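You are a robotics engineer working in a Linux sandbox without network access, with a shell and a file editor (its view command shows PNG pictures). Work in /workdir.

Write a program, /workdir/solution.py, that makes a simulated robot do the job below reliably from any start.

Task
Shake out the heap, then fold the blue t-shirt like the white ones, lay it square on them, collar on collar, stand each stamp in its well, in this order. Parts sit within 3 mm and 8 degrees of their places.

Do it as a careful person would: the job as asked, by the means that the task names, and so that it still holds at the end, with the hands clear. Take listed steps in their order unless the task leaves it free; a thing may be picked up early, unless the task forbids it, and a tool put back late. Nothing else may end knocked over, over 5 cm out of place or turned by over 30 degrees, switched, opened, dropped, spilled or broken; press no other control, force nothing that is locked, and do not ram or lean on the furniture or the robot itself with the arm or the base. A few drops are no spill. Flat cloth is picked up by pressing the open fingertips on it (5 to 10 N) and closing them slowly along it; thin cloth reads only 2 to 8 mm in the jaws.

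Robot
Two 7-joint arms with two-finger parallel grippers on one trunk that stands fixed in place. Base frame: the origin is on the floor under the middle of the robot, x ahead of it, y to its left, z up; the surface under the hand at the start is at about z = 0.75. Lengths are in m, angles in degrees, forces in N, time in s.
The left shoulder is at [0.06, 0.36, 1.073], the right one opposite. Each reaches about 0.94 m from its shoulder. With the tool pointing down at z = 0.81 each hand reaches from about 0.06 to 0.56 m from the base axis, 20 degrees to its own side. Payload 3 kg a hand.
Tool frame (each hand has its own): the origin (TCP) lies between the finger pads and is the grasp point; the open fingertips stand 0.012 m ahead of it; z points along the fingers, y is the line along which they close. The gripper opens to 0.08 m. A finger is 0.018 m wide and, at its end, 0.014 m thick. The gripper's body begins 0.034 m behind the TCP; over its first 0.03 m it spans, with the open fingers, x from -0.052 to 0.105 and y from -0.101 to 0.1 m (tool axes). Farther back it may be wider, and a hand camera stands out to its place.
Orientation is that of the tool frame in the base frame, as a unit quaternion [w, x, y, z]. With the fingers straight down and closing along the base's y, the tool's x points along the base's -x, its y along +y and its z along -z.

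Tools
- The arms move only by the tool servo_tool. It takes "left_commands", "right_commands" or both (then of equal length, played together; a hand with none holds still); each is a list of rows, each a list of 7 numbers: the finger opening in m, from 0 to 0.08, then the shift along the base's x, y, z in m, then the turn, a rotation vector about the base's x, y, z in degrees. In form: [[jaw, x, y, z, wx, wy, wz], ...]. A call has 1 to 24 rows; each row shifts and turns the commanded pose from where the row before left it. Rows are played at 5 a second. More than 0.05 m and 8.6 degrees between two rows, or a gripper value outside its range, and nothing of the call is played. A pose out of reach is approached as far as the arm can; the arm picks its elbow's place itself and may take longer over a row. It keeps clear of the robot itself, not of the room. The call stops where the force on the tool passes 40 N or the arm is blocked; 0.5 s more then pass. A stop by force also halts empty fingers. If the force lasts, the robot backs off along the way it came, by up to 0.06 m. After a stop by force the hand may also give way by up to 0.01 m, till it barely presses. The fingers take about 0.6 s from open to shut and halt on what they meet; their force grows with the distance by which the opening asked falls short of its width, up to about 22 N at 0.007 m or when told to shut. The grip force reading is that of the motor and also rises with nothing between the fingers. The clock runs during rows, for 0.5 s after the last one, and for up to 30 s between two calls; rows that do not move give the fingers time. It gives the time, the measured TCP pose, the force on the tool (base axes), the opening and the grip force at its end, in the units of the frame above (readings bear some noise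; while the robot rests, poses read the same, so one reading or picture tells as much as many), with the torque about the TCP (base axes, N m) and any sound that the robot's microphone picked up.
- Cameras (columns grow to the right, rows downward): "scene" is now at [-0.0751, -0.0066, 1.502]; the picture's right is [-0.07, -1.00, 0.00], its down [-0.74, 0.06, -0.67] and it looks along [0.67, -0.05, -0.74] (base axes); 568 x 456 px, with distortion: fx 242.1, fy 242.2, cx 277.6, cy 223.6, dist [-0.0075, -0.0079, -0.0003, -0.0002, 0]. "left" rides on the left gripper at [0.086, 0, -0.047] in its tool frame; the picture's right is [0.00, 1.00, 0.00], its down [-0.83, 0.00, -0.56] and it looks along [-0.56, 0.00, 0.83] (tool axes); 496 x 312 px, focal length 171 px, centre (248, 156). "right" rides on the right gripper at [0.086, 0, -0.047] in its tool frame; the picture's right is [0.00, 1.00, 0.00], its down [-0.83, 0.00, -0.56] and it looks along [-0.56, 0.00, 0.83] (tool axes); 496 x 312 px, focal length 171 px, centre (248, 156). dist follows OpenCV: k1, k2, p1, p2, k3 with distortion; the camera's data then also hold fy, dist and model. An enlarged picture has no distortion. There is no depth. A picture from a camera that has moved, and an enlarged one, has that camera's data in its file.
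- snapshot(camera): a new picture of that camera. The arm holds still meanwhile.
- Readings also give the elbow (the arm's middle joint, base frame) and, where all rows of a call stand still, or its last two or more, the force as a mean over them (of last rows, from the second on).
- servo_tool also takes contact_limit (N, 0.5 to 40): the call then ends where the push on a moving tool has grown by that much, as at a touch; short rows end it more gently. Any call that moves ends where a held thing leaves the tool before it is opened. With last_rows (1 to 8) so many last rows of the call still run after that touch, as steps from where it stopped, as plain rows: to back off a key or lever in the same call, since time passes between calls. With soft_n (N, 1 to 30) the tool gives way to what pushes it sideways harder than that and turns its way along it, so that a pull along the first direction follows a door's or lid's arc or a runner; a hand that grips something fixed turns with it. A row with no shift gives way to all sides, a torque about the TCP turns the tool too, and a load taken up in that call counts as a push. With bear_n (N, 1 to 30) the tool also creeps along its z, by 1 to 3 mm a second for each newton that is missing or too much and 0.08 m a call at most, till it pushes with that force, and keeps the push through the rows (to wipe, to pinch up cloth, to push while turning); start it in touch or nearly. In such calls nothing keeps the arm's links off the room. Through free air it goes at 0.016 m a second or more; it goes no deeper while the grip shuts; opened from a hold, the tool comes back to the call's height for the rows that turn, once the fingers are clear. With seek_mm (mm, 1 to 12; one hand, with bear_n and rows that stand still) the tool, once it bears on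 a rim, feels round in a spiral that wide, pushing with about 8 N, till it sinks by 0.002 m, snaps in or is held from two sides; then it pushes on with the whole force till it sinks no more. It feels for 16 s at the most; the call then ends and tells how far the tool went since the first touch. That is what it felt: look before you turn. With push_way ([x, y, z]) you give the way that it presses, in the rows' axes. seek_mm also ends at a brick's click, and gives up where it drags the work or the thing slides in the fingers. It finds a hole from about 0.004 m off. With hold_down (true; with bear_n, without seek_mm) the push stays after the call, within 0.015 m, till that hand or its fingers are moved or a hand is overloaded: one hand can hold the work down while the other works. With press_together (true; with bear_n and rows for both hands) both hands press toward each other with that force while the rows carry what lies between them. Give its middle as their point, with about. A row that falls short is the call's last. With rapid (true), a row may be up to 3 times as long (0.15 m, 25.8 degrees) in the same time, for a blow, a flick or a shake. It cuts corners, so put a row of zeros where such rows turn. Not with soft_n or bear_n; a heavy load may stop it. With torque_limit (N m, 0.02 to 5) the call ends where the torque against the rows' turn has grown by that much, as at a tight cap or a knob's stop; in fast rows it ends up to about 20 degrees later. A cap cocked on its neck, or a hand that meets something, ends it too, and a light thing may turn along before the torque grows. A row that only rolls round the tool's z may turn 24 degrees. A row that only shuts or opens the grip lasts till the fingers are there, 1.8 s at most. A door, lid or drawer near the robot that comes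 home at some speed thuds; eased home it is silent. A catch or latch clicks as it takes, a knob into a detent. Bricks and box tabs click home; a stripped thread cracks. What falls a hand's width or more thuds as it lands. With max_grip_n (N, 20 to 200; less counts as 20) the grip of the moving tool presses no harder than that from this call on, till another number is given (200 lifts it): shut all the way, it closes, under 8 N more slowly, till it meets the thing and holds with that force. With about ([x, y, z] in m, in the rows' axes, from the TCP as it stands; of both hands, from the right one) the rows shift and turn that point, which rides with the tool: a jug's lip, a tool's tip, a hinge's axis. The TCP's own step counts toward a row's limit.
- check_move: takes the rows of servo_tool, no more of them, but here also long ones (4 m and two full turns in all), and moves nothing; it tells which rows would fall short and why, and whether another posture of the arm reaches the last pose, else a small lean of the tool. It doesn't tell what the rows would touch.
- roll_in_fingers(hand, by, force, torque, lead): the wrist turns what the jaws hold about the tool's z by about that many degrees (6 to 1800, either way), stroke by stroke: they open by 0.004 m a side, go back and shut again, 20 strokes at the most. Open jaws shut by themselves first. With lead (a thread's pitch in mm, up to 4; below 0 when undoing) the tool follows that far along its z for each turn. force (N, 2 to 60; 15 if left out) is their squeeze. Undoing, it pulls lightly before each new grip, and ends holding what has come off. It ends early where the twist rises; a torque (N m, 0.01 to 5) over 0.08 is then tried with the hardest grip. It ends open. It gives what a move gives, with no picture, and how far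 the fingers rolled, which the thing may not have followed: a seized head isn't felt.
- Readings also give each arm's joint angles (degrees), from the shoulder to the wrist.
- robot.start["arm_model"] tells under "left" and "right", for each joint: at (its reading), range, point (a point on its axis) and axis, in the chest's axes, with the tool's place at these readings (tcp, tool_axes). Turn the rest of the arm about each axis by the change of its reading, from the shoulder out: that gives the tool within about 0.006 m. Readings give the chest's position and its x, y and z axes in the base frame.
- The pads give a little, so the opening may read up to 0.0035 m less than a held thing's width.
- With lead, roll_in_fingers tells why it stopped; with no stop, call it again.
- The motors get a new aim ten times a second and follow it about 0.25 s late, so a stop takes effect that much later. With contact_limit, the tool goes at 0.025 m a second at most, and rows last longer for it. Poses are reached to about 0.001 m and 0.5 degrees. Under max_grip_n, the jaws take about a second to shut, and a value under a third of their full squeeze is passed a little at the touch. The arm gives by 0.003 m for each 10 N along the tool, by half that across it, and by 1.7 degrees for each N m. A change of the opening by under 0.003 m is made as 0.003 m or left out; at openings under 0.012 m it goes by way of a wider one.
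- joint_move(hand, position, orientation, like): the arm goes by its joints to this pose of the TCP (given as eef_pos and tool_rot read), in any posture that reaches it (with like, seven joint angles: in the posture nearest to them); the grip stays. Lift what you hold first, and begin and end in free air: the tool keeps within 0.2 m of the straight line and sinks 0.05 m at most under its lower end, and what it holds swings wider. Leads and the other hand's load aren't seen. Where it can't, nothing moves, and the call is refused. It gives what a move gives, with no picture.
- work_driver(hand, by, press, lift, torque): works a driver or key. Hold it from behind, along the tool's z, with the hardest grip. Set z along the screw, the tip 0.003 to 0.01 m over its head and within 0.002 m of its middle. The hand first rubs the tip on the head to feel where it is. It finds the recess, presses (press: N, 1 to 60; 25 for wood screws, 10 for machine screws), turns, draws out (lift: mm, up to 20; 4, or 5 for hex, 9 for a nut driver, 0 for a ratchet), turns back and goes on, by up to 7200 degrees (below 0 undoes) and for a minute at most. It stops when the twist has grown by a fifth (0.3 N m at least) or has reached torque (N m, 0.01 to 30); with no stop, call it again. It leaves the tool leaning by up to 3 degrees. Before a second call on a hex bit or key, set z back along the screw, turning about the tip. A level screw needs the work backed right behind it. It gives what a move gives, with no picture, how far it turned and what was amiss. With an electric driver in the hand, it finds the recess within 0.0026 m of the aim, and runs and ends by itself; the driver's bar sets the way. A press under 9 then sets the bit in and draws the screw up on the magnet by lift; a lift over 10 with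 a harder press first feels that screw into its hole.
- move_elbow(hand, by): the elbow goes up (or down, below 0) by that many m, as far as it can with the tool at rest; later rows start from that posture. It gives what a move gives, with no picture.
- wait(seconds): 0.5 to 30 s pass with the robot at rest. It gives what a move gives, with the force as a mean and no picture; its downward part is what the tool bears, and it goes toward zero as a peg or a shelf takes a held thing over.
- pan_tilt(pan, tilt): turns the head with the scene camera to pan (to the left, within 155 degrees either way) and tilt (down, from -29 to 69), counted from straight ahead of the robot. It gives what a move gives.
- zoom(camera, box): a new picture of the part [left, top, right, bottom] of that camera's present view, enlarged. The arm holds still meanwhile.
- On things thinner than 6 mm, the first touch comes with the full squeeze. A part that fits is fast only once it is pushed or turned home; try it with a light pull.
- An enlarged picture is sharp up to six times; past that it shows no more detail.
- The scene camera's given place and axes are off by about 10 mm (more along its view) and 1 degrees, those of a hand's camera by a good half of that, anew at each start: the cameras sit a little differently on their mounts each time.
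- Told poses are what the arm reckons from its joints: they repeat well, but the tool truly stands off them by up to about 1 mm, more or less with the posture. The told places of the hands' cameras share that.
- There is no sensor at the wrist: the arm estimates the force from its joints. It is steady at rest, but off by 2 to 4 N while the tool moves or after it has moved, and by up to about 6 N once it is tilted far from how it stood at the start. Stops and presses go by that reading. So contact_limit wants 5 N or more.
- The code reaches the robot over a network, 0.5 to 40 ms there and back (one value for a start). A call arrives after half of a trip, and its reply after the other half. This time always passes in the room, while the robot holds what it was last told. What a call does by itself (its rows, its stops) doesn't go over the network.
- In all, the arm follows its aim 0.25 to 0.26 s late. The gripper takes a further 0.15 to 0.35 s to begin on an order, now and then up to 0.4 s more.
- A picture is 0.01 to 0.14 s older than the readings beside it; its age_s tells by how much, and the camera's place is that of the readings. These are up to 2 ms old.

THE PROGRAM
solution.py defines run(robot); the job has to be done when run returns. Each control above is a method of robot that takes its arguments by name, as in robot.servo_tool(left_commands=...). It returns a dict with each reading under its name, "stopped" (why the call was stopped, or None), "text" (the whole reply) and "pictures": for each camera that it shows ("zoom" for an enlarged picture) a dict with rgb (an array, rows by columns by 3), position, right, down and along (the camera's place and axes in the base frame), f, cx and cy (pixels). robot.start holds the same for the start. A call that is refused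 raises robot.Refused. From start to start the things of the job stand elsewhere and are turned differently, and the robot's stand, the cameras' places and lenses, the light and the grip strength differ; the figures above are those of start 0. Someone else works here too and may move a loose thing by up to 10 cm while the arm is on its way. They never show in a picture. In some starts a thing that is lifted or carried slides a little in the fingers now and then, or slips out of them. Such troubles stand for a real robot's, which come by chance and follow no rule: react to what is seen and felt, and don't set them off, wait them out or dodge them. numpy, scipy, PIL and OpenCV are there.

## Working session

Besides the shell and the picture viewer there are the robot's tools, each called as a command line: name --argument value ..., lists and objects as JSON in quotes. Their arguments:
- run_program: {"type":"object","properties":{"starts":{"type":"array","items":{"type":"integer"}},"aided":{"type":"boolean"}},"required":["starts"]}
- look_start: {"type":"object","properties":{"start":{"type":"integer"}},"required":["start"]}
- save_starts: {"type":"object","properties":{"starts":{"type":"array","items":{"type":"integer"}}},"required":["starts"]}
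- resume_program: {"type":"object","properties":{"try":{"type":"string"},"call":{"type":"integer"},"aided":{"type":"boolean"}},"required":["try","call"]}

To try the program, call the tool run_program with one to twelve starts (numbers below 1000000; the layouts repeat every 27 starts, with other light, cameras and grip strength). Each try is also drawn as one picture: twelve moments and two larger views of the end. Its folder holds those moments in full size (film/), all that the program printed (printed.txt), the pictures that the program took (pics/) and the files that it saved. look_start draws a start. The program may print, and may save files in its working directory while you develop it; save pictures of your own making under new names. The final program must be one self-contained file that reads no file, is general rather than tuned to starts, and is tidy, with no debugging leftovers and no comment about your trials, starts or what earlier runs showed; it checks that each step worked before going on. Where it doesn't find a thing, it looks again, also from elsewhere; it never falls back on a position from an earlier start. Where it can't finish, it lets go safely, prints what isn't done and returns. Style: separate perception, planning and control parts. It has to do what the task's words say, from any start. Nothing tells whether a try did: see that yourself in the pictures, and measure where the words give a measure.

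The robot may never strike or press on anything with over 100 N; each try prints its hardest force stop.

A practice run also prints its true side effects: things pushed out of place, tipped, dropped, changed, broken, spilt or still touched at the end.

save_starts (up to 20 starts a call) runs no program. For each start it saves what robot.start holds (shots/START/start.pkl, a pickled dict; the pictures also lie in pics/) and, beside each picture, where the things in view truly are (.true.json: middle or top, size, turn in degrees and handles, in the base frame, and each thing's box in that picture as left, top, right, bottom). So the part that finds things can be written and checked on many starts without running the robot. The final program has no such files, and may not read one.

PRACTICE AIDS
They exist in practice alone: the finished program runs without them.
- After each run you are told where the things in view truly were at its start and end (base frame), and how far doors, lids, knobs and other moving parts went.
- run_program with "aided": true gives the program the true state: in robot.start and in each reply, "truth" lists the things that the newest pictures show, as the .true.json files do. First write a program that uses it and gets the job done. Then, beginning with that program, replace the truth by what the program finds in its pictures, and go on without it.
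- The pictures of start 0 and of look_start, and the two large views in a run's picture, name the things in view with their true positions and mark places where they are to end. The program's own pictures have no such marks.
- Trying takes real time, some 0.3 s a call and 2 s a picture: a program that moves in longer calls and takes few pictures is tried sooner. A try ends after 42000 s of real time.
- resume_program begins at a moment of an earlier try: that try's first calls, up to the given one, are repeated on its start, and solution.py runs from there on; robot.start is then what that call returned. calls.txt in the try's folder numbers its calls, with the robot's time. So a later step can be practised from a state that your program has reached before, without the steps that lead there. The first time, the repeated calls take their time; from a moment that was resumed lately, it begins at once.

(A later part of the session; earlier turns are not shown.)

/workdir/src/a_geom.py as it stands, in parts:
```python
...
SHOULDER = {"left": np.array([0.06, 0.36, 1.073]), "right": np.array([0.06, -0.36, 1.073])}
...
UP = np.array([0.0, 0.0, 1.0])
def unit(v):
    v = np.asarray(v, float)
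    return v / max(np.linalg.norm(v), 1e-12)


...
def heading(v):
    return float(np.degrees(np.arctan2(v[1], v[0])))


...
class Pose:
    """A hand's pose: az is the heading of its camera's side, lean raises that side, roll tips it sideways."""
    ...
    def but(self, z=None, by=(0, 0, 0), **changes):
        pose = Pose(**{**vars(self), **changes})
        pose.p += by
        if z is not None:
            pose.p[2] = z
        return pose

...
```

```bash
cd /workdir && cat src/a_geom.py dev/ctl0.py dev/prim0.py dev/e4.py dev/m.py dev/strip.py
```

```text
import numpy as np
import cv2
from scipy import ndimage
from scipy.optimize import least_squares
from scipy.spatial.transform import Rotation

HANDS = ("left", "right")
SHOULDER = {"left": np.array([0.06, 0.36, 1.073]), "right": np.array([0.06, -0.36, 1.073])}
CAMERA_IN_TOOL = np.array([0.086, 0.0, -0.047])
UP = np.array([0.0, 0.0, 1.0])


def unit(v):
    v = np.asarray(v, float)
    return v / max(np.linalg.norm(v), 1e-12)


def turn(vector):
    """Rotation matrix of a rotation vector in degrees."""
    return Rotation.from_rotvec(np.radians(vector)).as_matrix()


def turn_vector(matrix):
    return np.degrees(Rotation.from_matrix(matrix).as_rotvec())


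def heading(v):
    return float(np.degrees(np.arctan2(v[1], v[0])))


def direction(angle):
    return np.array([np.cos(np.radians(angle)), np.sin(np.radians(angle))])


def wrap(angle, period=360.0):
    return (angle + period / 2) % period - period / 2


def at_height(point, z):
    return np.array([point[0], point[1], z], float)


class Pose:
    """A hand's pose: az is the heading of its camera's side, lean raises that side, roll tips it sideways."""

    def __init__(self, p, az, lean=0.0, roll=0.0, jaw=0.08):
        self.p, self.az, self.lean, self.roll, self.jaw = np.array(p, float), az, lean, roll, jaw

    @property
    def R(self):
        return turn([0, 0, self.az]) @ turn([self.roll, 0, 0]) @ turn([0, -self.lean, 0]) @ np.diag([1.0, -1.0, -1.0])

    def but(self, z=None, by=(0, 0, 0), **changes):
        pose = Pose(**{**vars(self), **changes})
        pose.p += by
        if z is not None:
            pose.p[2] = z
        return pose

    def toward(self, other, s):
        mix = lambda a, b: a + (b - a) * s
        return Pose(mix(self.p, other.p), mix(self.az, other.az), mix(self.lean, other.lean),
                    mix(self.roll, other.roll), other.jaw)

    def fitted(self, p, R):
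        """The pose at p with orientation R, its heading counted on from this one's."""
        az, roll, lean = Rotation.from_matrix(R @ np.diag([1.0, -1.0, -1.0])).as_euler("ZXY", degrees=True)
        return Pose(p, self.az + wrap(az - self.az), -lean, roll, self.jaw)
import time,pickle
class Arms:
    def __init__(self, robot):
        self.robot = robot
        self.state = dict(robot.start)
        self.pose, self.aim = {}, {}
        for hand in HANDS:
            p, R = self.measured(hand)
            self.aim[hand] = (p, R)
            az = heading(np.cross(UP, R[:, 1]))
            mid = heading(p - SHOULDER[hand]) + (135 if hand == "left" else -135)
            az = mid + wrap(az - mid)
            jaw = 0.0 if self.state[hand + "_finger_force"] > 5 else min(0.08, self.state[hand + "_width"])
            self.pose[hand] = Pose(p, az, np.degrees(np.arctan2(R[2, 0], -R[2, 2])), 0.0, jaw)

    def measured(self, hand):
        w, x, y, z = self.state[hand + "_tool_rot"]
        return np.array(self.state[hand + "_eef_pos"]), Rotation.from_quat([x, y, z, w]).as_matrix()

    def take(self, reply):
        self.state.update({k: v for k, v in reply.items() if k != "pictures"})
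        return reply

    def run(self, *legs, **options):
        """Each leg: dict(left=Pose, right=Pose, step=m per row, rows=least number of rows)."""
        hands = [h for h in HANDS if any(h in leg for leg in legs)]
        now = dict(self.pose); path = []
        for leg in legs:
            step = leg.get("step", 0.048); spin = leg.get("spin", 8.0 if step <= 0.05 else 15.0)
            n = leg.get("rows", 1)
            for h in hands:
                a, b = now[h], leg.get(h, now[h])
                n = max(n, np.ceil(np.linalg.norm(b.p - a.p) / step - 1e-6),
                        np.ceil((np.hypot(b.az - a.az, b.lean - a.lean) + abs(b.roll - a.roll)) / spin))
            path += [{h: now[h].toward(leg.get(h, now[h]), (i + 1) / n) for h in hands} for i in range(int(n))]
            now.update(path[-1])
        while path:
            part, path = path[:24], path[24:]
            rows = {h: [] for h in hands}
            for poses in part:
                for h, pose in poses.items():
                    p, R = self.aim[h]
                    rows[h].append([float(v) for v in (pose.jaw, *(pose.p - p), *turn_vector(pose.R @ R.T))])
                    self.aim[h], self.pose[h] = (pose.p, pose.R), pose
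            table = np.concatenate([rows[h] for h in hands])
            rapid = np.linalg.norm(table[:, 1:4], axis=1).max() > 0.0499 or np.linalg.norm(table[:, 4:], axis=1).max() > 8.55
            reply = self.take(self.robot.servo_tool(**{h + "_commands": rows[h] for h in hands}, **({"rapid": True} if rapid else {}), **options))
            short = False
            for h in hands:
                p, R = self.measured(h)
                e=np.linalg.norm(p - self.aim[h][0]); er=np.linalg.norm(turn_vector(R @ self.aim[h][1].T))
                if reply["stopped"] or e > 0.014 or er > 5:
                    LOG('   !!',h,str(reply['stopped'])[:150],'err',round(e,3),round(er,1))
                    self.aim[h], self.pose[h], short = (p, R), self.pose[h].fitted(p, R), True
            if short:
                return False
        return True
T0=time.time()
def LOG(*a):
    with open('log.txt','a') as f: print(*a,file=f)
class Dev:
    def __init__(s,robot):
        s.r=robot; s.a=Arms(robot); s.n=0; s.scene=robot.start.get('pictures',{}).get('scene') or robot.snapshot(camera='scene')['pictures']['scene']; s.T={}
        s.note(robot.start)
    def note(s,r):
        for t in r.get('truth') or []:
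            if t['name']!='folded white t-shirt' or t['centre'][2]>0.77: s.T[t['name']]=t
    def log(s,tag):
        L=s.a.state
        LOG(f"[{tag}] t={L['time_s']} real={time.time()-T0:.0f}",' | '.join(f"{h[0]} {L[h+'_eef_pos']} w={L[h+'_width']} F={L[h+'_wrist_force']} q={np.round(L[h+'_joint angles']).astype(int).tolist()}" for h in HANDS))
    def keep(s,tag,r,cam):
        s.note(r); s.n+=1; pic=list(r['pictures'].values())[0]
        cv2.imwrite(f'p{s.n:03d}_{tag}.png',pic['rgb'][...,::-1])
        pickle.dump(dict(cam=cam,pic={k:v for k,v in pic.items() if k!='rgb'},state={k:v for k,v in s.a.state.items() if k not in('pictures','text','truth','arm_model')},truth=dict(s.T)),open(f'p{s.n:03d}_{tag}.pkl','wb'))
        return pic
    def snap(s,tag,cam): return s.keep(tag,s.r.snapshot(camera=cam),cam)
    def zoom(s,tag,P,size,cam='scene',view=None):
        c=view or s.scene
        d=np.array(P)-c['position']; z=d@c['along']; u=c['cx']+c['f']*(d@c['right'])/z; v=c['cy']+c['f']*(d@c['down'])/z
        H,W=c['rgb'].shape[:2]; h=min(c['f']*size/z/2,H/2); w=h*W/H
        u=np.clip(u,w,W-w); v=np.clip(v,h,H-h)
        return s.keep(tag,s.r.zoom(camera=cam,box=[int(u-w),int(v-h),int(u+w),int(v+h)]),cam)
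    def shirt(s,tag,P,size):
        s.pic=s.zoom(tag,P,size); t=s.T['blue t-shirt']; LOG('   truth',tag,{k:t[k] for k in('own_corners','neck','lies_open','top_z')})
        return np.array(t['own_corners']+[t['neck']])
def view_pose(target,dist,az,lean):
    q=Pose([0,0,0],az,lean); R=q.R
    cam=np.array(target)-dist*(R@unit([-0.56,0,0.83]))
    return q.but(p=cam-R@CAMERA_IN_TOOL)
def stance(hand,p,z=None,jaw=0.0,daz=0,minlean=0):
    d=np.array(p[:2])-SHOULDER[hand][:2]; r=np.linalg.norm(d)
    z=p[2] if z is None else z
    lean=max(minlean,np.interp(r,[0.55,0.82],[0,32]))+np.interp(z,[0.85,1.35],[0,np.interp(r,[0.35,0.6],[10,55])])
    return Pose(at_height(p,z),heading(d)+daz+(5 if hand=='left' else -5),lean,0,jaw)
def touch_z(lean): return 0.75+0.012*np.cos(np.radians(lean))+0.008*abs(np.sin(np.radians(lean)))-0.001
def pinch(D,pts,jaw=0.035,lift=0.08,minlean=0):
    A=D.a; P={h:(p if isinstance(p,Pose) else stance(h,p,0.76,jaw,minlean=minlean)) for h,p in pts.items()}
    P={h:q.but(z=touch_z(q.lean),jaw=jaw) for h,q in P.items()}
    A.run({**{h:A.pose[h].but(z=max(0.9,A.pose[h].p[2])) for h in P},'step':0.1},{**{h:q.but(z=0.9) for h,q in P.items()},'step':0.1})
    A.run({**{h:q.but(by=(0,0,0.02)) for h,q in P.items()}},{**P,'step':0.011},P,{h:q.but(jaw=0) for h,q in P.items()},{**{h:q.but(jaw=0,by=(0,0,lift)) for h,q in P.items()},'step':0.03})
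    D.log('pinched')
def release(D,hands,jaw=0.04):
    A=D.a; A.run({h:A.pose[h].but(jaw=jaw) for h in hands},{**{h:A.pose[h].but(jaw=jaw,z=0.93) for h in hands}}); D.log('released')
PARK={'left':Pose([0.42,0.36,1.08],0,10),'right':Pose([0.40,-0.58,1.08],-35,10)}
def park(D,hands): D.a.run({**{h:PARK[h] for h in hands},'step':0.1})
def single_lay(D,hand,a,b,length):
    A=D.a; a=np.array(a); b=np.array(b); q=A.pose[hand]
    top=0.75+length+0.06
    A.run({hand:stance(hand,(q.p[:2]+a)/2,top-0.05),'step':0.1},{hand:stance(hand,a,top+0.06),'step':0.1},{hand:stance(hand,a,top),'step':0.1},{hand:stance(hand,a,top+0.06),'step':0.1},{hand:stance(hand,a,top),'step':0.1})
    D.log('hang'); K=D.shirt('hang',at_height(a,1.05),0.7)
    z0=top-(K[:,2].min()-0.75)
    A.run({hand:stance(hand,a,z0+0.01),'step':0.06},{hand:stance(hand,a+(b-a)*0.3,z0-0.09),'step':0.06},{hand:stance(hand,b,0.785),'step':0.06}); D.log('laid')
def stretch(D,c,first,last):
    A=D.a
    def pair(w,x=c[0],z=1.25): return {'left':stance('left',[x,c[1]+w/2,z]),'right':stance('right',[x,c[1]-w/2,z])}
    mid=(A.pose['left'].p+A.pose['right'].p)/2
    A.run({**{h:stance(h,mid+unit(A.pose[h].p-mid)*first/2,1.1) for h in HANDS},'step':0.09},{**pair(first),'step':0.08}); D.log('spread')
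    D.shirt('spread',at_height(c,1.1),0.6)
    if last>first:
        L,R=A.pose['left'],A.pose['right']; e=(last-first)/2
        A.run({'left':L.but(by=(0,e,0)),'right':R.but(by=(0,-e,0)),'step':0.01},contact_limit=5.5); D.log('taut')
    w=A.measured('left')[0][1]-A.measured('right')[0][1]-(0.015 if last>first else 0)
    A.run(pair(w),*[{**pair(w,c[0]+dx,1.25+dz),'step':0.14} for dx,dz in((0.05,0.05),(-0.03,-0.03),(0.05,0.05),(-0.03,-0.03),(0,0))]); D.log('shaken')
    return w,D.shirt('taut',at_height(c,1.1),0.6)
def pair_lay(D,y,w,path):
    A=D.a
    A.run(*[{'left':stance('left',[x,y+w/2,z],minlean=15),'right':stance('right',[x,y-w/2,z]),'step':st} for x,z,st in path]); D.log('pairlaid')
def run(robot):
    D=Dev(robot); A=D.a; D.log('resumed'); H='right'
    C=np.array([0.6,-0.11,0.76])
    K=D.shirt('s',C,0.55)
    def top(tag):
        A.run({'right':view_pose(C+[0.02,0,0],0.42,0,34),'step':0.1}); v=D.snap(tag,'right'); D.zoom(tag+'z',C+[0.02,0,0],0.46,'right',v)
    def test(tag,p,az,jaw,press,slow=0,roll=0,shift=(0,0),lift=(0,0,0.05),bear=None):
        q=Pose(at_height(p,0.762-press+np.sin(np.radians(abs(roll)))*(jaw/2+0.01)),az,0,roll,jaw)
        A.run({H:q.but(z=0.88),'step':0.1})
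        A.run({H:q.but(by=(0,0,0.02))},{H:q,'step':0.011}); D.log(tag+' down')
        n=max(slow,1); e=Pose(at_height(np.array(p)+shift,0.762-press),az,0,roll,0)
        close=[{H:q.toward(e,(i+1)/n).but(jaw=0 if i==n-1 else jaw-(jaw-0.008)*(i+1)/n)} for i in range(n)]
        up={H:e.but(by=lift),'step':0.03}
        if bear: A.run(*close,bear_n=bear); D.log('bear'); A.run(up)
        else: A.run(*close,up)
        D.log(tag+' up'); D.shirt(tag,at_height(p,0.78),0.17)
        A.run({H:e.but(by=(-0.008,0,0.008))},{H:e.but(by=(-0.008,0,0.008),jaw=0.04)},{H:e.but(z=0.88,jaw=0.04)})
        return D.shirt(tag+'_after',at_height(p,0.76),0.3)
    def hem(K,s,inn):
        a,b=sorted(K[:2,:2],key=lambda p:-p[1]); return a+(b-a)*s+[inn,0]
    K=test('along_slow',hem(K,0.8,0.012),-180,0.04,0.001,slow=5)
    K=test('across',hem(K,0.2,0.012),-90,0.05,0.002)
    K=test('scoop',hem(K,0.8,0.006),-90,0.04,0.001,slow=3,roll=5 if Pose([0,0,0],-90,0,5).R[:,1]@[0,0,1]*Pose([0,0,0],-90,0,5).R[0,1]>0 else -5,shift=(0.018,0))
    K=test('along_hard',hem(K,0.5,0.012),-180,0.06,0.005)
    K=test('across_in',hem(K,0.25,0.04),-90,0.05,0.001,slow=4,bear=8)
    n=K[4,:2]; q=Pose(at_height(n+[0.018,0],0.767),-10,15,0,0.03)
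    A.run({H:q.but(z=0.88),'step':0.1}); A.run({H:q.but(by=(0,0,0.02))},{H:q,'step':0.011}); D.log('neck down')
    q=q.but(jaw=0); A.run({H:q},{H:q.but(by=(0.055,0,0.055)),'step':0.03}); D.log('neck up'); D.shirt('neckup',q.p,0.4)
    e=q.but(by=(0.135,0,0.005),lean=25); A.run({H:e,'step':0.03},{H:e.but(jaw=0.03)},{H:e.but(jaw=0.03,z=0.9)})
    top('top'); park(D,['right']); D.shirt('end',C,0.55); D.log('end')
    r=robot.check_move(right_commands=[[0.04,0.3,0,0,0,0,0],[0.04,0.4,0,-0.2,0,0,0]]); LOG(r)
import sys
from PIL import Image, ImageDraw
# usage: m.py out cols scale files...
out,cols,sc=sys.argv[1],int(sys.argv[2]),float(sys.argv[3]); fs=sys.argv[4:]
ims=[Image.open(f).convert('RGB') for f in fs]
ims=[i.resize((int(i.width*sc),int(i.height*sc)),Image.LANCZOS) for i in ims]
w=max(i.width for i in ims); h=max(i.height for i in ims)
M=Image.new('RGB',(w*cols,h*((len(ims)+cols-1)//cols)))
for k,(i,f) in enumerate(zip(ims,fs)):
    p=f.split('/'); ImageDraw.Draw(i).text((3,3),(p[1] if len(p)>2 else '')+' '+p[-1],fill=(255,0,0)); M.paste(i,((k%cols)*w,(k//cols)*h))
M.save(out)
import sys,glob,re
from PIL import Image, ImageDraw
# usage: strip.py out width regex run_dirs...   one row per run
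out,w,pat=sys.argv[1],int(sys.argv[2]),re.compile(sys.argv[3]); rows=[[f for f in sorted(glob.glob(d+'/p[0-9]*.png')) if pat.search(f.split('/')[-1])] for d in sys.argv[4:]]
h=max(int(w*Image.open(f).height/Image.open(f).width) for r in rows for f in r); M=Image.new('RGB',(w*max(map(len,rows)),h*len(rows)))
for j,r in enumerate(rows):
    for i,f in enumerate(r):
        im=Image.open(f).convert('RGB'); im=im.resize((w,int(w*im.height/im.width)),Image.LANCZOS); p=f.split('/')
        ImageDraw.Draw(im).text((2,2),p[-2].split('start')[-1]+' '+p[-1][1:-4],fill=(255,0,0)); M.paste(im,(i*w,j*h))
M.save(out)
```

```bash
cd /workdir && python dev/m.py v/a.png 4 0.7 runs/006_start15/p0{01,02,03,04,05,10,11,12}*.png && python dev/m.py v/b.png 2 1.3 runs/006_start15/p014*.png runs/006_start15/p015*.png
```

```text
(no output)
```

View /workdir/v/a.png

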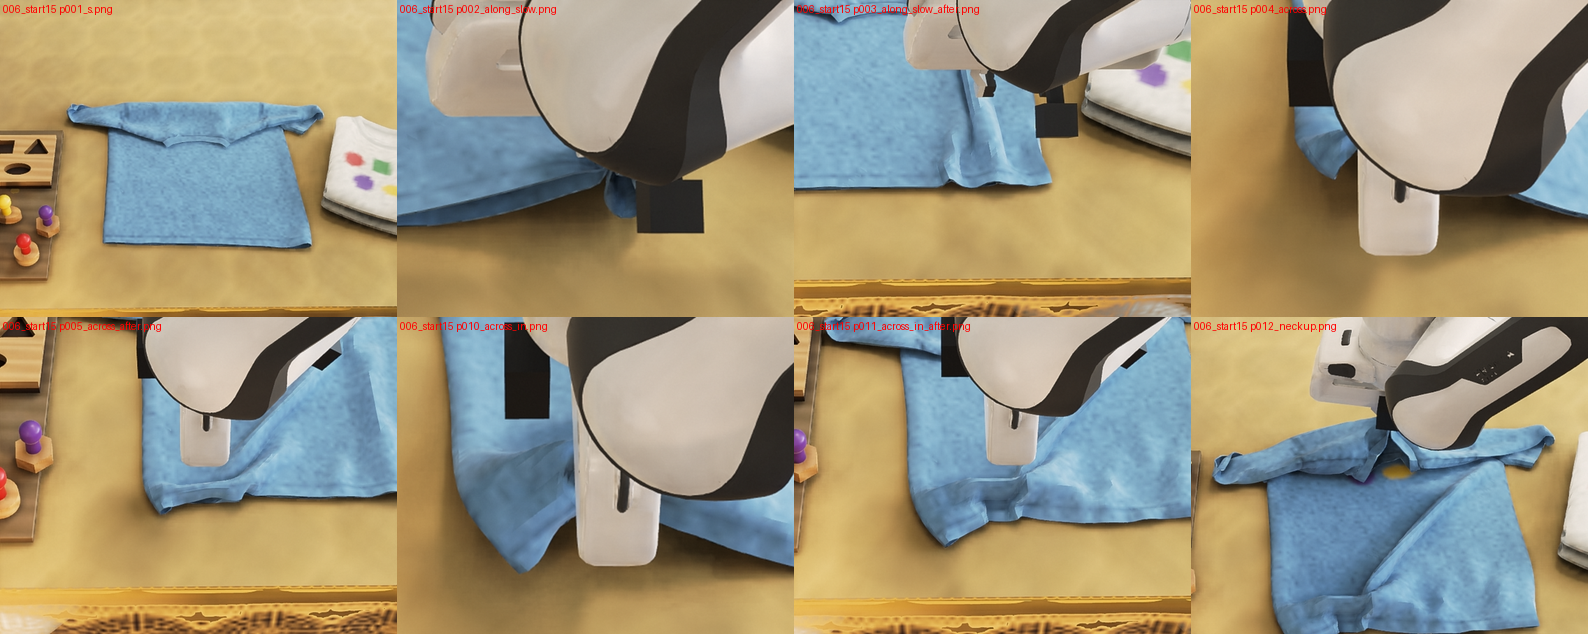

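View /workdir/v/b.png

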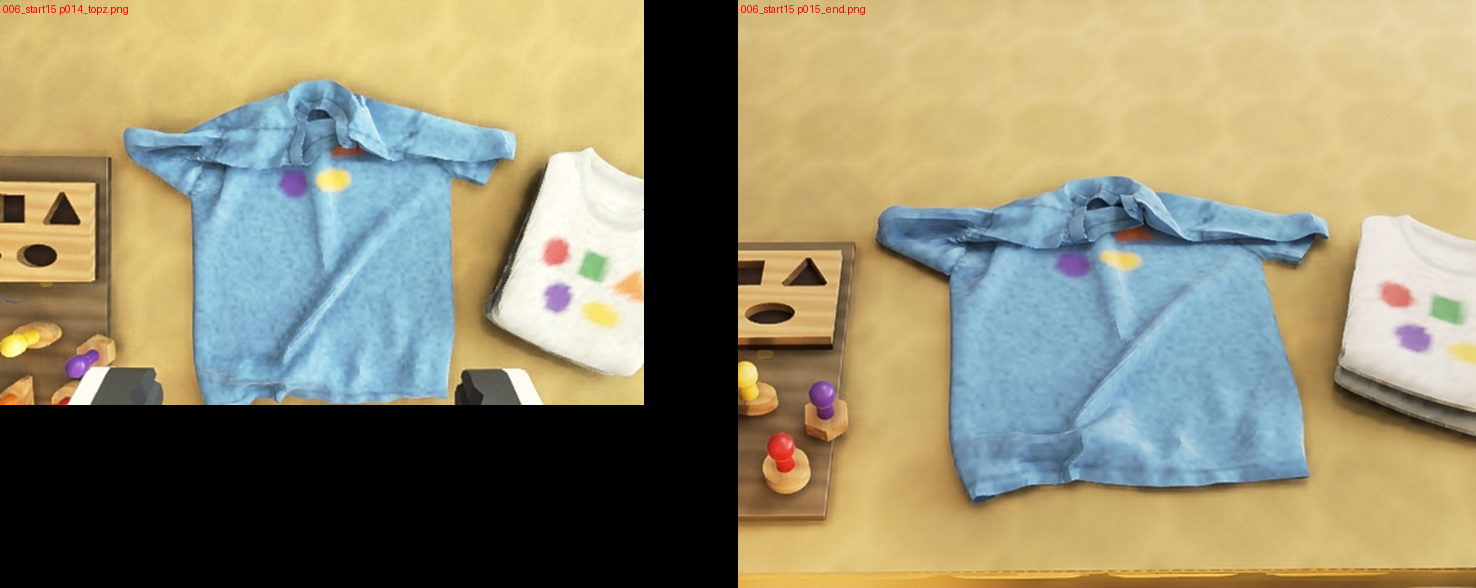

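```bash
cd /workdir
python - <<'E'
import pickle,glob,numpy as np
s=pickle.load(open('shots/15/start.pkl','rb'))
m=s['arm_model']['right']
print({k:(v if k!='joints' else None) for k,v in m.items()} if isinstance(m,dict) else m)
for j in m['joints']: print(j)
import json
for i in range(27):
    T=json.load(open(glob.glob(f'shots/{i}/pics/*scene.true.json')[0]))
    T=T if isinstance(T,list) else T.get('things',T)
    d={t['name']:t for t in T if t['name']!='folded white t-shirt' or t['centre'][2]>0.77}
    b=d['stamp board']['centre']; p=d['folded white t-shirt']
    print(i,'off',round(b[0]-0.576,2),round(b[1]-0.126,2),'pile',p['centre'][:2],round(p['yaw']+90),end=' | ' if i%2==0 else '\n')
E
```

```text
{'at': [17.55, -2.32, 4.37, 121.16, 0.2, 61.16, 21.83], 'range': [[-164.0, 164.0], [-99.0, 99.0], [-164.0, 164.0], [6.0, 174.0], [-164.0, 164.0], [-33.0, 179.0], [-209.0, 119.0]], 'point': [[0.06, -0.36, 0.0], [0.06, -0.36, 0.0], [0.0478, -0.3639, 0.3157], [0.1243, -0.3331, 0.3191], [0.4734, -0.193, 0.2061], [0.4734, -0.193, 0.2061], [0.5551, -0.1603, 0.0991]], 'axis': [[0.0, 0.0, 1.0], [-0.3015, 0.9535, 0.0], [-0.0386, -0.0122, 0.9992], [-0.3732, 0.9277, -0.0031], [0.8132, 0.3255, -0.4824], [-0.3717, 0.9284, 0.0], [-0.0001, -0.0001, -1.0]], 'slides': [False, False, False, False, False, False, False], 'tcp': [0.5551, -0.1603, -0.0009], 'tool_axes': [[-1.0, 0.0002, 0.0001], [0.0001, 1.0, -0.0001], [-0.0001, -0.0001, -1.0]]}Traceback (most recent call last):
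  File "<stdin>", line 5, in <module>
KeyError: 'joints'
```

```bash
cd /workdir && python - <<'E'
import pickle,glob,numpy as np
import json
for i in range(27):
    T=json.load(open(glob.glob(f'shots/{i}/pics/*scene.true.json')[0]))
    T=T if isinstance(T,list) else T.get('things',T)
    d={t['name']:t for t in T if t['name']!='folded white t-shirt' or t['centre'][2]>0.77}
    b=d['stamp board']['centre']; p=d['folded white t-shirt']
    print(i,'off',round(b[0]-0.576,2),round(b[1]-0.126,2),'pile',p['centre'][:2],round(p['yaw']+90),end=' | ' if i%3<2 else '\n')
E
grep -h "!!" runs/005_start*/log.txt | cut -c1-170 | sed 's/[0-9.]\+/N/g' | sort | uniq -c | sort -rn | head; cat dev/mock.py
```

```text
0 off 0.0 0.0 pile [0.588, -0.493] 7 |      17    !! right None err N N []
     13    !! left None err N N []
      6    !! right stopped in row N (left hand): the force on the tool changed by as much as was asked; the commanded pose now lies on the row's line, as far along as the tool g
      6    !! left stopped in row N (left hand): the force on the tool changed by as much as was asked; the commanded pose now lies on the row's line, as far along as the tool go
      3    !! right stopped in row N (right hand): the force on the tool changed by as much as was asked; the commanded pose now lies on the row's line, as far along as the tool 
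      3    !! left stopped in row N (right hand): the force on the tool changed by as much as was asked; the commanded pose now lies on the row's line, as far along as the tool g
      2    !! right stopped in row N (right hand): the force on the tool passed its limit at N N (the readings are from after the stop); the commanded pose is now the measured o
      2    !! right None err N N ['stops so far: N, the hardest at N N']
      2    !! left stopped in row N (right hand): the force on the tool passed its limit at N N (the readings are from after the stop); the commanded pose is now the measured on
      2    !! left None err N N ['stops so far: N, the hardest at N N']
import pickle,json,sys,os,numpy as np
from scipy.spatial.transform import Rotation as Rot
class Mock:
    class Refused(Exception): pass
    def __init__(s,sid):
        s.start=pickle.load(open(f'/workdir/shots/{sid}/start.pkl','rb'))
        s.start['truth']=json.load(open(f'/workdir/shots/{sid}/pics/000_scene.true.json'))['things']
        s.s=dict(s.start); s.calls=0
    def servo_tool(s,left_commands=None,right_commands=None,rapid=False,**k):
        s.calls+=1; m=3 if rapid else 1
        for h,rows in(('left',left_commands),('right',right_commands)):
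            if rows is None: continue
            assert 1<=len(rows)<=24; n=len(rows)
            for r in rows:
                assert 0<=r[0]<=0.08 and np.linalg.norm(r[1:4])<=0.05*m and np.linalg.norm(r[4:])<=8.6*m,r
                s.s[h+'_eef_pos']=list(np.round(np.array(s.s[h+'_eef_pos'])+r[1:4],5).tolist()); w,x,y,z=s.s[h+'_tool_rot']
                q=(Rot.from_rotvec(np.radians(r[4:]))*Rot.from_quat([x,y,z,w])).as_quat(); s.s[h+'_tool_rot']=[q[3],*q[:3]]; s.s[h+'_width']=max(r[0],0.004)
        s.s['time_s']=round(s.s['time_s']+0.5+0.2*n,1); return dict(s.s,pictures={})
    def snapshot(s,camera): return dict(s.s,pictures={camera:s.start['pictures'][camera]})
    def zoom(s,camera,box):
        H,W=s.start['pictures'][camera]['rgb'].shape[:2]
        return dict(s.s,pictures={'zoom':s.start['pictures'][camera]})
    def wait(s,seconds): return dict(s.s)
    def pan_tilt(s,pan,tilt): return dict(s.s)
if __name__=='__main__':
    src=open('/workdir/solution.py').read(); os.makedirs('/tmp/mock',exist_ok=True); os.chdir('/tmp/mock')
    for sid in sys.argv[1:]:
        os.system('rm -f /tmp/mock/*'); G={}; exec(compile(src,'/workdir/solution.py','exec'),G); m=Mock(int(sid)); G['run'](m); print(sid,'ok',m.s['time_s'],m.calls)Traceback (most recent call last):
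  File "<stdin>", line 7, in <module>
KeyError: 'folded white t-shirt'
```

```bash
cd /workdir && cat > src/d_reach.py <<'E'
HAND_BALLS = np.array([[0, y, -0.067, 0.034] for y in (-0.072, -0.036, 0, 0.036, 0.072)]
                      + [[0.086, 0, -0.052, 0.026], [0.055, 0, -0.07, 0.022], [0, 0, -0.012, 0.024]]
                      + [[0, 0, z, 0.048] for z in (-0.125, -0.18, -0.245)])


def arm_balls(hand, pose):
    """Balls (x, y, z, radius) that cover an arm with its elbow up, and the reach that it has to spare."""
    R, shoulder = pose.R, SHOULDER[hand]
    flange = pose.p - 0.207 * R[:, 2]
    side = unit(np.cross(UP, flange - shoulder))
    wrist = flange + 0.088 * unit(np.cross(side, R[:, 2]))
    span = np.linalg.norm(wrist - shoulder)
    line = (wrist - shoulder) / span
    along = np.clip((0.3266 ** 2 - 0.3928 ** 2 + span ** 2) / (2 * span), -0.326, 0.326)
    elbow = shoulder + along * line + np.sqrt(0.3266 ** 2 - along ** 2) * unit(UP - line * line[2])
    inward = side * (-1 if hand == "left" else 1)
    balls = [[*(wrist + (elbow - wrist) * s), 0.055] for s in (0, 0.25, 0.5, 0.75, 1)]
    balls += [[*(wrist + (elbow - wrist) * s + 0.085 * inward), 0.045] for s in (0, 0.2, 0.4)]
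    return np.vstack([np.c_[pose.p + HAND_BALLS[:, :3] @ R.T, HAND_BALLS[:, 3]], balls]), 0.715 - span


def ball_gap(a, b):
    """Smallest gap between two sets of balls; leading axes broadcast."""
    a, b = a[..., :, None, :], b[..., None, :, :]
    return (np.linalg.norm(a[..., :3] - b[..., :3], axis=-1) - a[..., 3] - b[..., 3]).min(axis=(-1, -2))


def wrist_room(hand, pose):
    """Degrees that the wrist can still roll before its stop."""
    middle = heading(pose.p - SHOULDER[hand]) + (135 if hand == "left" else -135)
    return 164 - abs(pose.az - middle)


def grasp_stances(paths, closing, present, slack=30.0, leans=(-8, 0, 12, 22, 32, 42), obstacles=None):
    """Heading and lean for each hand that reach all of its path and keep the arms apart.

    closing holds the wished heading of each hand's closing line. Returns the stances and their cost."""
    options = {}
    for hand, path in paths.items():
        found = []
        for offset in np.arange(-slack, slack + 1, max(slack / 3, 1)):
            for az in closing[hand] + offset + 90 + 180 * np.arange(-3, 4):
                if min(wrist_room(hand, Pose(p, az)) for p in path) < -15:
                    continue
                for lean in leans:
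                    poses = [Pose(p, az, lean) for p in path]
                    balls, spare = map(np.array, zip(*[arm_balls(hand, q) for q in poses]))
                    cost = ((offset / max(slack, 1)) ** 2 + abs(az - present[hand].az) / 200 + (lean / 40) ** 2
                            + max(0, 5 - min(wrist_room(hand, q) for q in poses)) / 15
                            + max(0, 0.015 - spare.min()) * 200 + max(0, spare.max() - 0.42) * 50)
                    if obstacles is not None:
                        cost += max(0, 0.008 - ball_gap(balls, obstacles).min()) * 400
                    found.append((cost, az, lean, balls))
        options[hand] = sorted(found, key=lambda f: f[0])[:45]
    total = [np.array([f[0] for f in options[hand]]) for hand in paths]
    if len(paths) == 2:
        a, b = [np.array([f[3] for f in options[hand]]) for hand in paths]
        gap = ball_gap(a[:, None], b[None]).min(axis=-1)
        total = [total[0][:, None] + total[1] + np.maximum(0, 0.06 - gap) * 40 + np.maximum(0, 0.03 - gap) * 200]
    best = np.unravel_index(np.argmin(total[0]), total[0].shape)
    return {hand: Pose(paths[hand][0], *options[hand][i][1:3]) for hand, i in zip(paths, best)}, total[0][best]
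E
cat > /tmp/t.py <<'E'
exec(open('src/a_geom.py').read()+open('src/d_reach.py').read())
import time
pres={'left':Pose([0,0,0],-20),'right':Pose([0,0,0],0)}
def show(tag,paths,closing,slack=30):
    paths={h:[np.array(p,float) for p in v] for h,v in paths.items()}
    t=time.time(); S,c=grasp_stances(paths,closing,pres,slack)
    B={h:[arm_balls(h,S[h].but(p=p)) for p in paths[h]] for h in paths}
    g=min(ball_gap(a[0],b[0]) for a,b in zip(B['left'],B['right']))
    print(f'{tag:12s}',{h:(round(q.az),q.lean,round(min(b[1] for b in B[h]),3)) for h,q in S.items()},'gap',round(g,3),'cost',round(c,1),round(time.time()-t,2))
for dx,dy in((-0.05,0.1),(0,0),(0.1,0),(0.05,-0.05),(-0.1,0)):
    print(dx,dy); x0=0.40+dx; yc=-0.19+dy
    def P(u,v,z=0.762): return [x0+v,yc+u,z]
    def arc(u,v,F): return [P(u,v),P(F,v,0.762+abs(u-F)),P(2*F-u,v,0.775)]
    show('unflop',{'left':[P(.11,.22),P(.11,.28,.82),P(.11,.35)],'right':[P(-.11,.22),P(-.11,.28,.82),P(-.11,.35)]},{'left':67,'right':113})
    for s in(1,-1):
        show(f'side{s} Lnear',{'left':arc(.14*s,.02,.092*s),'right':arc(.2*s,.28,.092*s)},{'left':90-20*s,'right':90},45)
        show(f'side{s} Rnear',{'right':arc(.14*s,.02,.092*s),'left':arc(.2*s,.28,.092*s)},{'right':90-20*s,'left':90},45)
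    show('hem',{'left':[P(.075,.015),P(.075,.14,.88),P(.075,.26)],'right':[P(-.075,.015),P(-.075,.14,.88),P(-.075,.26)]},{'left':0,'right':0},45)
    show('hem2',{'left':[P(.075,.015),P(.075,.14,.88),P(.075,.26)],'right':[P(-.075,.015),P(-.075,.14,.88),P(-.075,.26)]},{'left':45,'right':-45},15)
E
python /tmp/t.py | sed 's/np.float64//g'
```

```text
-0.05 0.1
unflop       {'left': (-43, 22, (0.127)), 'right': (23, 0, (0.134))} gap 0.057 cost 1.1 0.27
side1 Lnear  {'left': (-20, 22, (0.328)), 'right': (0, -8, (0.034))} gap 0.066 cost 0.3 0.15
side1 Rnear  {'right': (-20, 22, (0.288)), 'left': (0, -8, (0.039))} gap 0.06 cost 0.6 0.16
side-1 Lnear {'left': (20, 12, (0.13)), 'right': (0, -8, (0.133))} gap 0.059 cost 0.4 0.15
side-1 Rnear {'right': (5, 12, (0.432)), 'left': (-45, 22, (-0.007))} gap 0.004 cost 15.9 0.16
hem          {'left': (90, -8, (0.142)), 'right': (-75, -8, (0.21))} gap 0.037 cost 2.4 0.15
hem2         {'left': (-55, 32, (0.195)), 'right': (-125, 0, (0.209))} gap 0.031 cost 3.6 0.15
0 0
unflop       {'left': (-43, 22, (0.037)), 'right': (23, 0, (0.102))} gap 0.057 cost 1.1 0.16
side1 Lnear  {'left': (-20, 22, (0.222)), 'right': (0, -8, (0.049))} gap 0.058 cost 0.4 0.15
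side1 Rnear  {'right': (-5, 32, (0.353)), 'left': (-15, 22, (0.013))} gap 0.013 cost 6.7 0.15
side-1 Lnear {'left': (20, 22, (0.021)), 'right': (0, 0, (0.148))} gap 0.068 cost 0.5 0.15
side-1 Rnear {'right': (20, 12, (0.438)), 'left': (-45, 22, (-0.113))} gap 0.019 cost 33.3 0.15
hem          {'left': (-60, 32, (0.1)), 'right': (-90, -8, (0.188))} gap 0.06 cost 1.8 0.15
hem2         {'left': (-50, 42, (0.111)), 'right': (-130, 0, (0.185))} gap 0.03 cost 3.4 0.15
0.1 0
unflop       {'left': (-33, 42, (-0.018)), 'right': (23, 12, (0.038))} gap 0.061 cost 8.1 0.24
side1 Lnear  {'left': (-20, 42, (0.183)), 'right': (0, 12, (0.019))} gap 0.053 cost 1.5 0.15
side1 Rnear  {'right': (-5, 42, (0.286)), 'left': (-45, 22, (-0.055))} gap 0.018 cost 20.7 0.15
side-1 Lnear {'left': (-10, 32, (0.019)), 'right': (0, 0, (0.053))} gap 0.056 cost 1.3 0.15
side-1 Rnear {'right': (35, 22, (0.365)), 'left': (-45, 22, (-0.179))} gap 0.025 cost 43.7 0.15
hem          {'left': (-60, 32, (0.02)), 'right': (-90, -8, (0.091))} gap 0.06 cost 1.9 0.15
hem2         {'left': (-55, 32, (0.023)), 'right': (-130, -8, (0.106))} gap 0.033 cost 3.1 0.15
0.05 -0.05
unflop       {'left': (-33, 42, (-0.002)), 'right': (23, 0, (0.055))} gap 0.061 cost 4.8 0.15
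side1 Lnear  {'left': (-20, 32, (0.168)), 'right': (0, 0, (0.052))} gap 0.07 cost 0.6 0.16
side1 Rnear  {'right': (10, 22, (0.351)), 'left': (-45, 22, (-0.049))} gap 0.015 cost 19.9 0.15
side-1 Lnear {'left': (-25, 32, (0.013)), 'right': (0, 0, (0.112))} gap 0.088 cost 2.1 0.15
side-1 Rnear {'right': (20, 12, (0.404)), 'left': (-45, 22, (-0.183))} gap 0.022 cost 44.3 0.16
hem          {'left': (-60, 32, (0.033)), 'right': (-90, -8, (0.143))} gap 0.06 cost 1.8 0.15
hem2         {'left': (-55, 32, (0.036)), 'right': (-130, -8, (0.159))} gap 0.033 cost 3.1 0.15
-0.1 0
unflop       {'left': (-43, 22, (0.118)), 'right': (23, 0, (0.199))} gap 0.057 cost 1.1 0.24
side1 Lnear  {'left': (-20, 22, (0.266)), 'right': (0, 0, (0.155))} gap 0.072 cost 0.3 0.16
side1 Rnear  {'right': (-50, 42, (0.326)), 'left': (0, 0, (0.028))} gap 0.084 cost 1.9 0.16
side-1 Lnear {'left': (20, 12, (0.056)), 'right': (0, 0, (0.242))} gap 0.069 cost 0.3 0.15
side-1 Rnear {'right': (5, 0, (0.494)), 'left': (-45, 42, (-0.028))} gap -0.017 cost 28.6 0.15
hem          {'left': (90, 0, (0.104)), 'right': (-225, 42, (0.18))} gap 0.06 cost 3.8 0.15
hem2         {'left': (-50, 22, (0.163)), 'right': (40, 42, (0.332))} gap 0.03 cost 7.3 0.15
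```

```bash
cd /workdir && cat > dev/rect.py <<'E'
import sys,pickle,numpy as np,cv2
# usage: rect.py out cols file.png...  top view on plane z=.756 (x up, y left), grid 5 cm, truth marks
def rect(f,z=0.756,X=(0.3,0.85),Y=(0.2,-0.6),s=900):
    d=pickle.load(open(f[:-4]+'.pkl','rb')); c=d['pic']; im=cv2.imread(f)
    xs=X[1]-np.arange(int((X[1]-X[0])*s))/s; ys=Y[0]-np.arange(int((Y[0]-Y[1])*s))/s
    P=np.stack(np.broadcast_arrays(xs[:,None],ys[None],z),-1)-c['position']; zz=P@c['along']
    o=cv2.remap(im,(c['cx']+c['f']*(P@c['right'])/zz).astype('f'),(c['cy']+c['f']*(P@c['down'])/zz).astype('f'),cv2.INTER_CUBIC)
    px=lambda p:(int((Y[0]-p[1])*s),int((X[1]-p[0])*s))
    for x in np.arange(0.3,1.01,0.05):
        for y in np.arange(-0.8,0.41,0.05): cv2.circle(o,px((x,y)),1,(0,0,0),-1)
        cv2.putText(o,f'{x:.2f}',px((x,Y[0])),0,0.35,(0,0,255))
    for y in np.arange(-0.8,0.41,0.1): cv2.putText(o,f'{y:.1f}',px((X[0]+0.005,y)),0,0.35,(0,0,255))
    t=d['truth'].get('blue t-shirt')
    if t:
        for p in t['own_corners']+[t['neck']]: cv2.drawMarker(o,px(p),(255,0,255),0,8)
    return o
if __name__=='__main__':
    ims=[rect(f) for f in sys.argv[3:]]; n=int(sys.argv[2]); ims+=[ims[0]*0]*(-len(ims)%n)
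    cv2.imwrite(sys.argv[1],np.vstack([np.hstack(ims[i:i+n]) for i in range(0,len(ims),n)]))
E
python dev/rect.py v/a.png 2 runs/006_start15/p001_s.png $(ls runs/005_start15/p*top1z.png)
```

```text
(no output)
```

View /workdir/v/a.png

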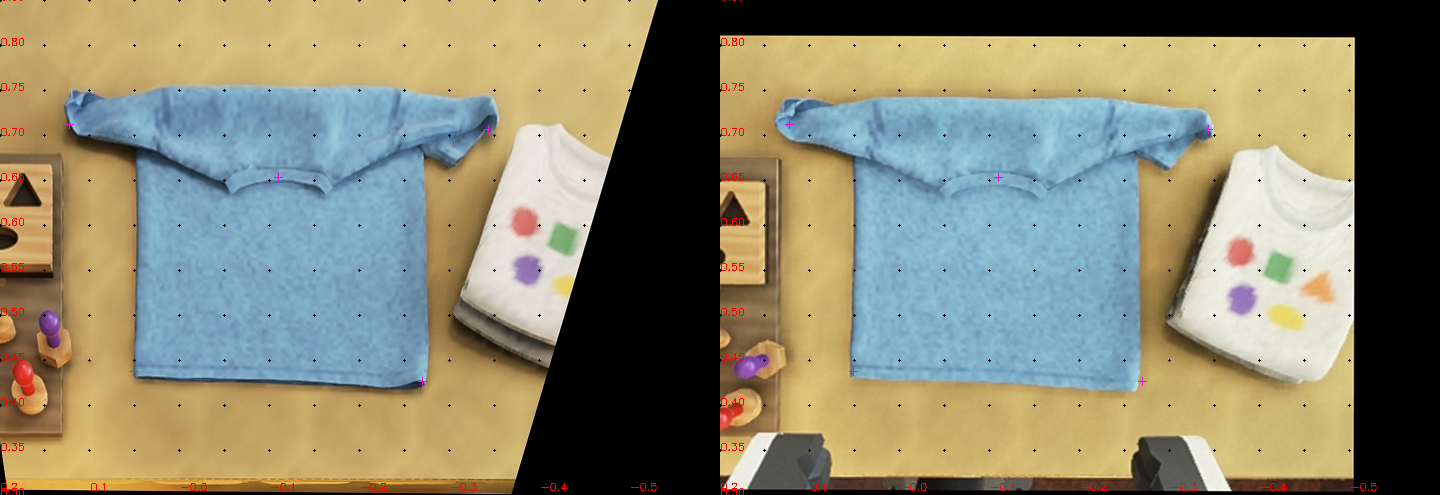

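```bash
cd /workdir && python dev/rect.py v/a.png 2 $(ls runs/005_start{14,9,2}/p*top1z.png) $(ls runs/005_start2/p*top2z.png)
```

```text
ls: cannot access 'runs/005_start2/p*top2z.png': No such file or directory
```

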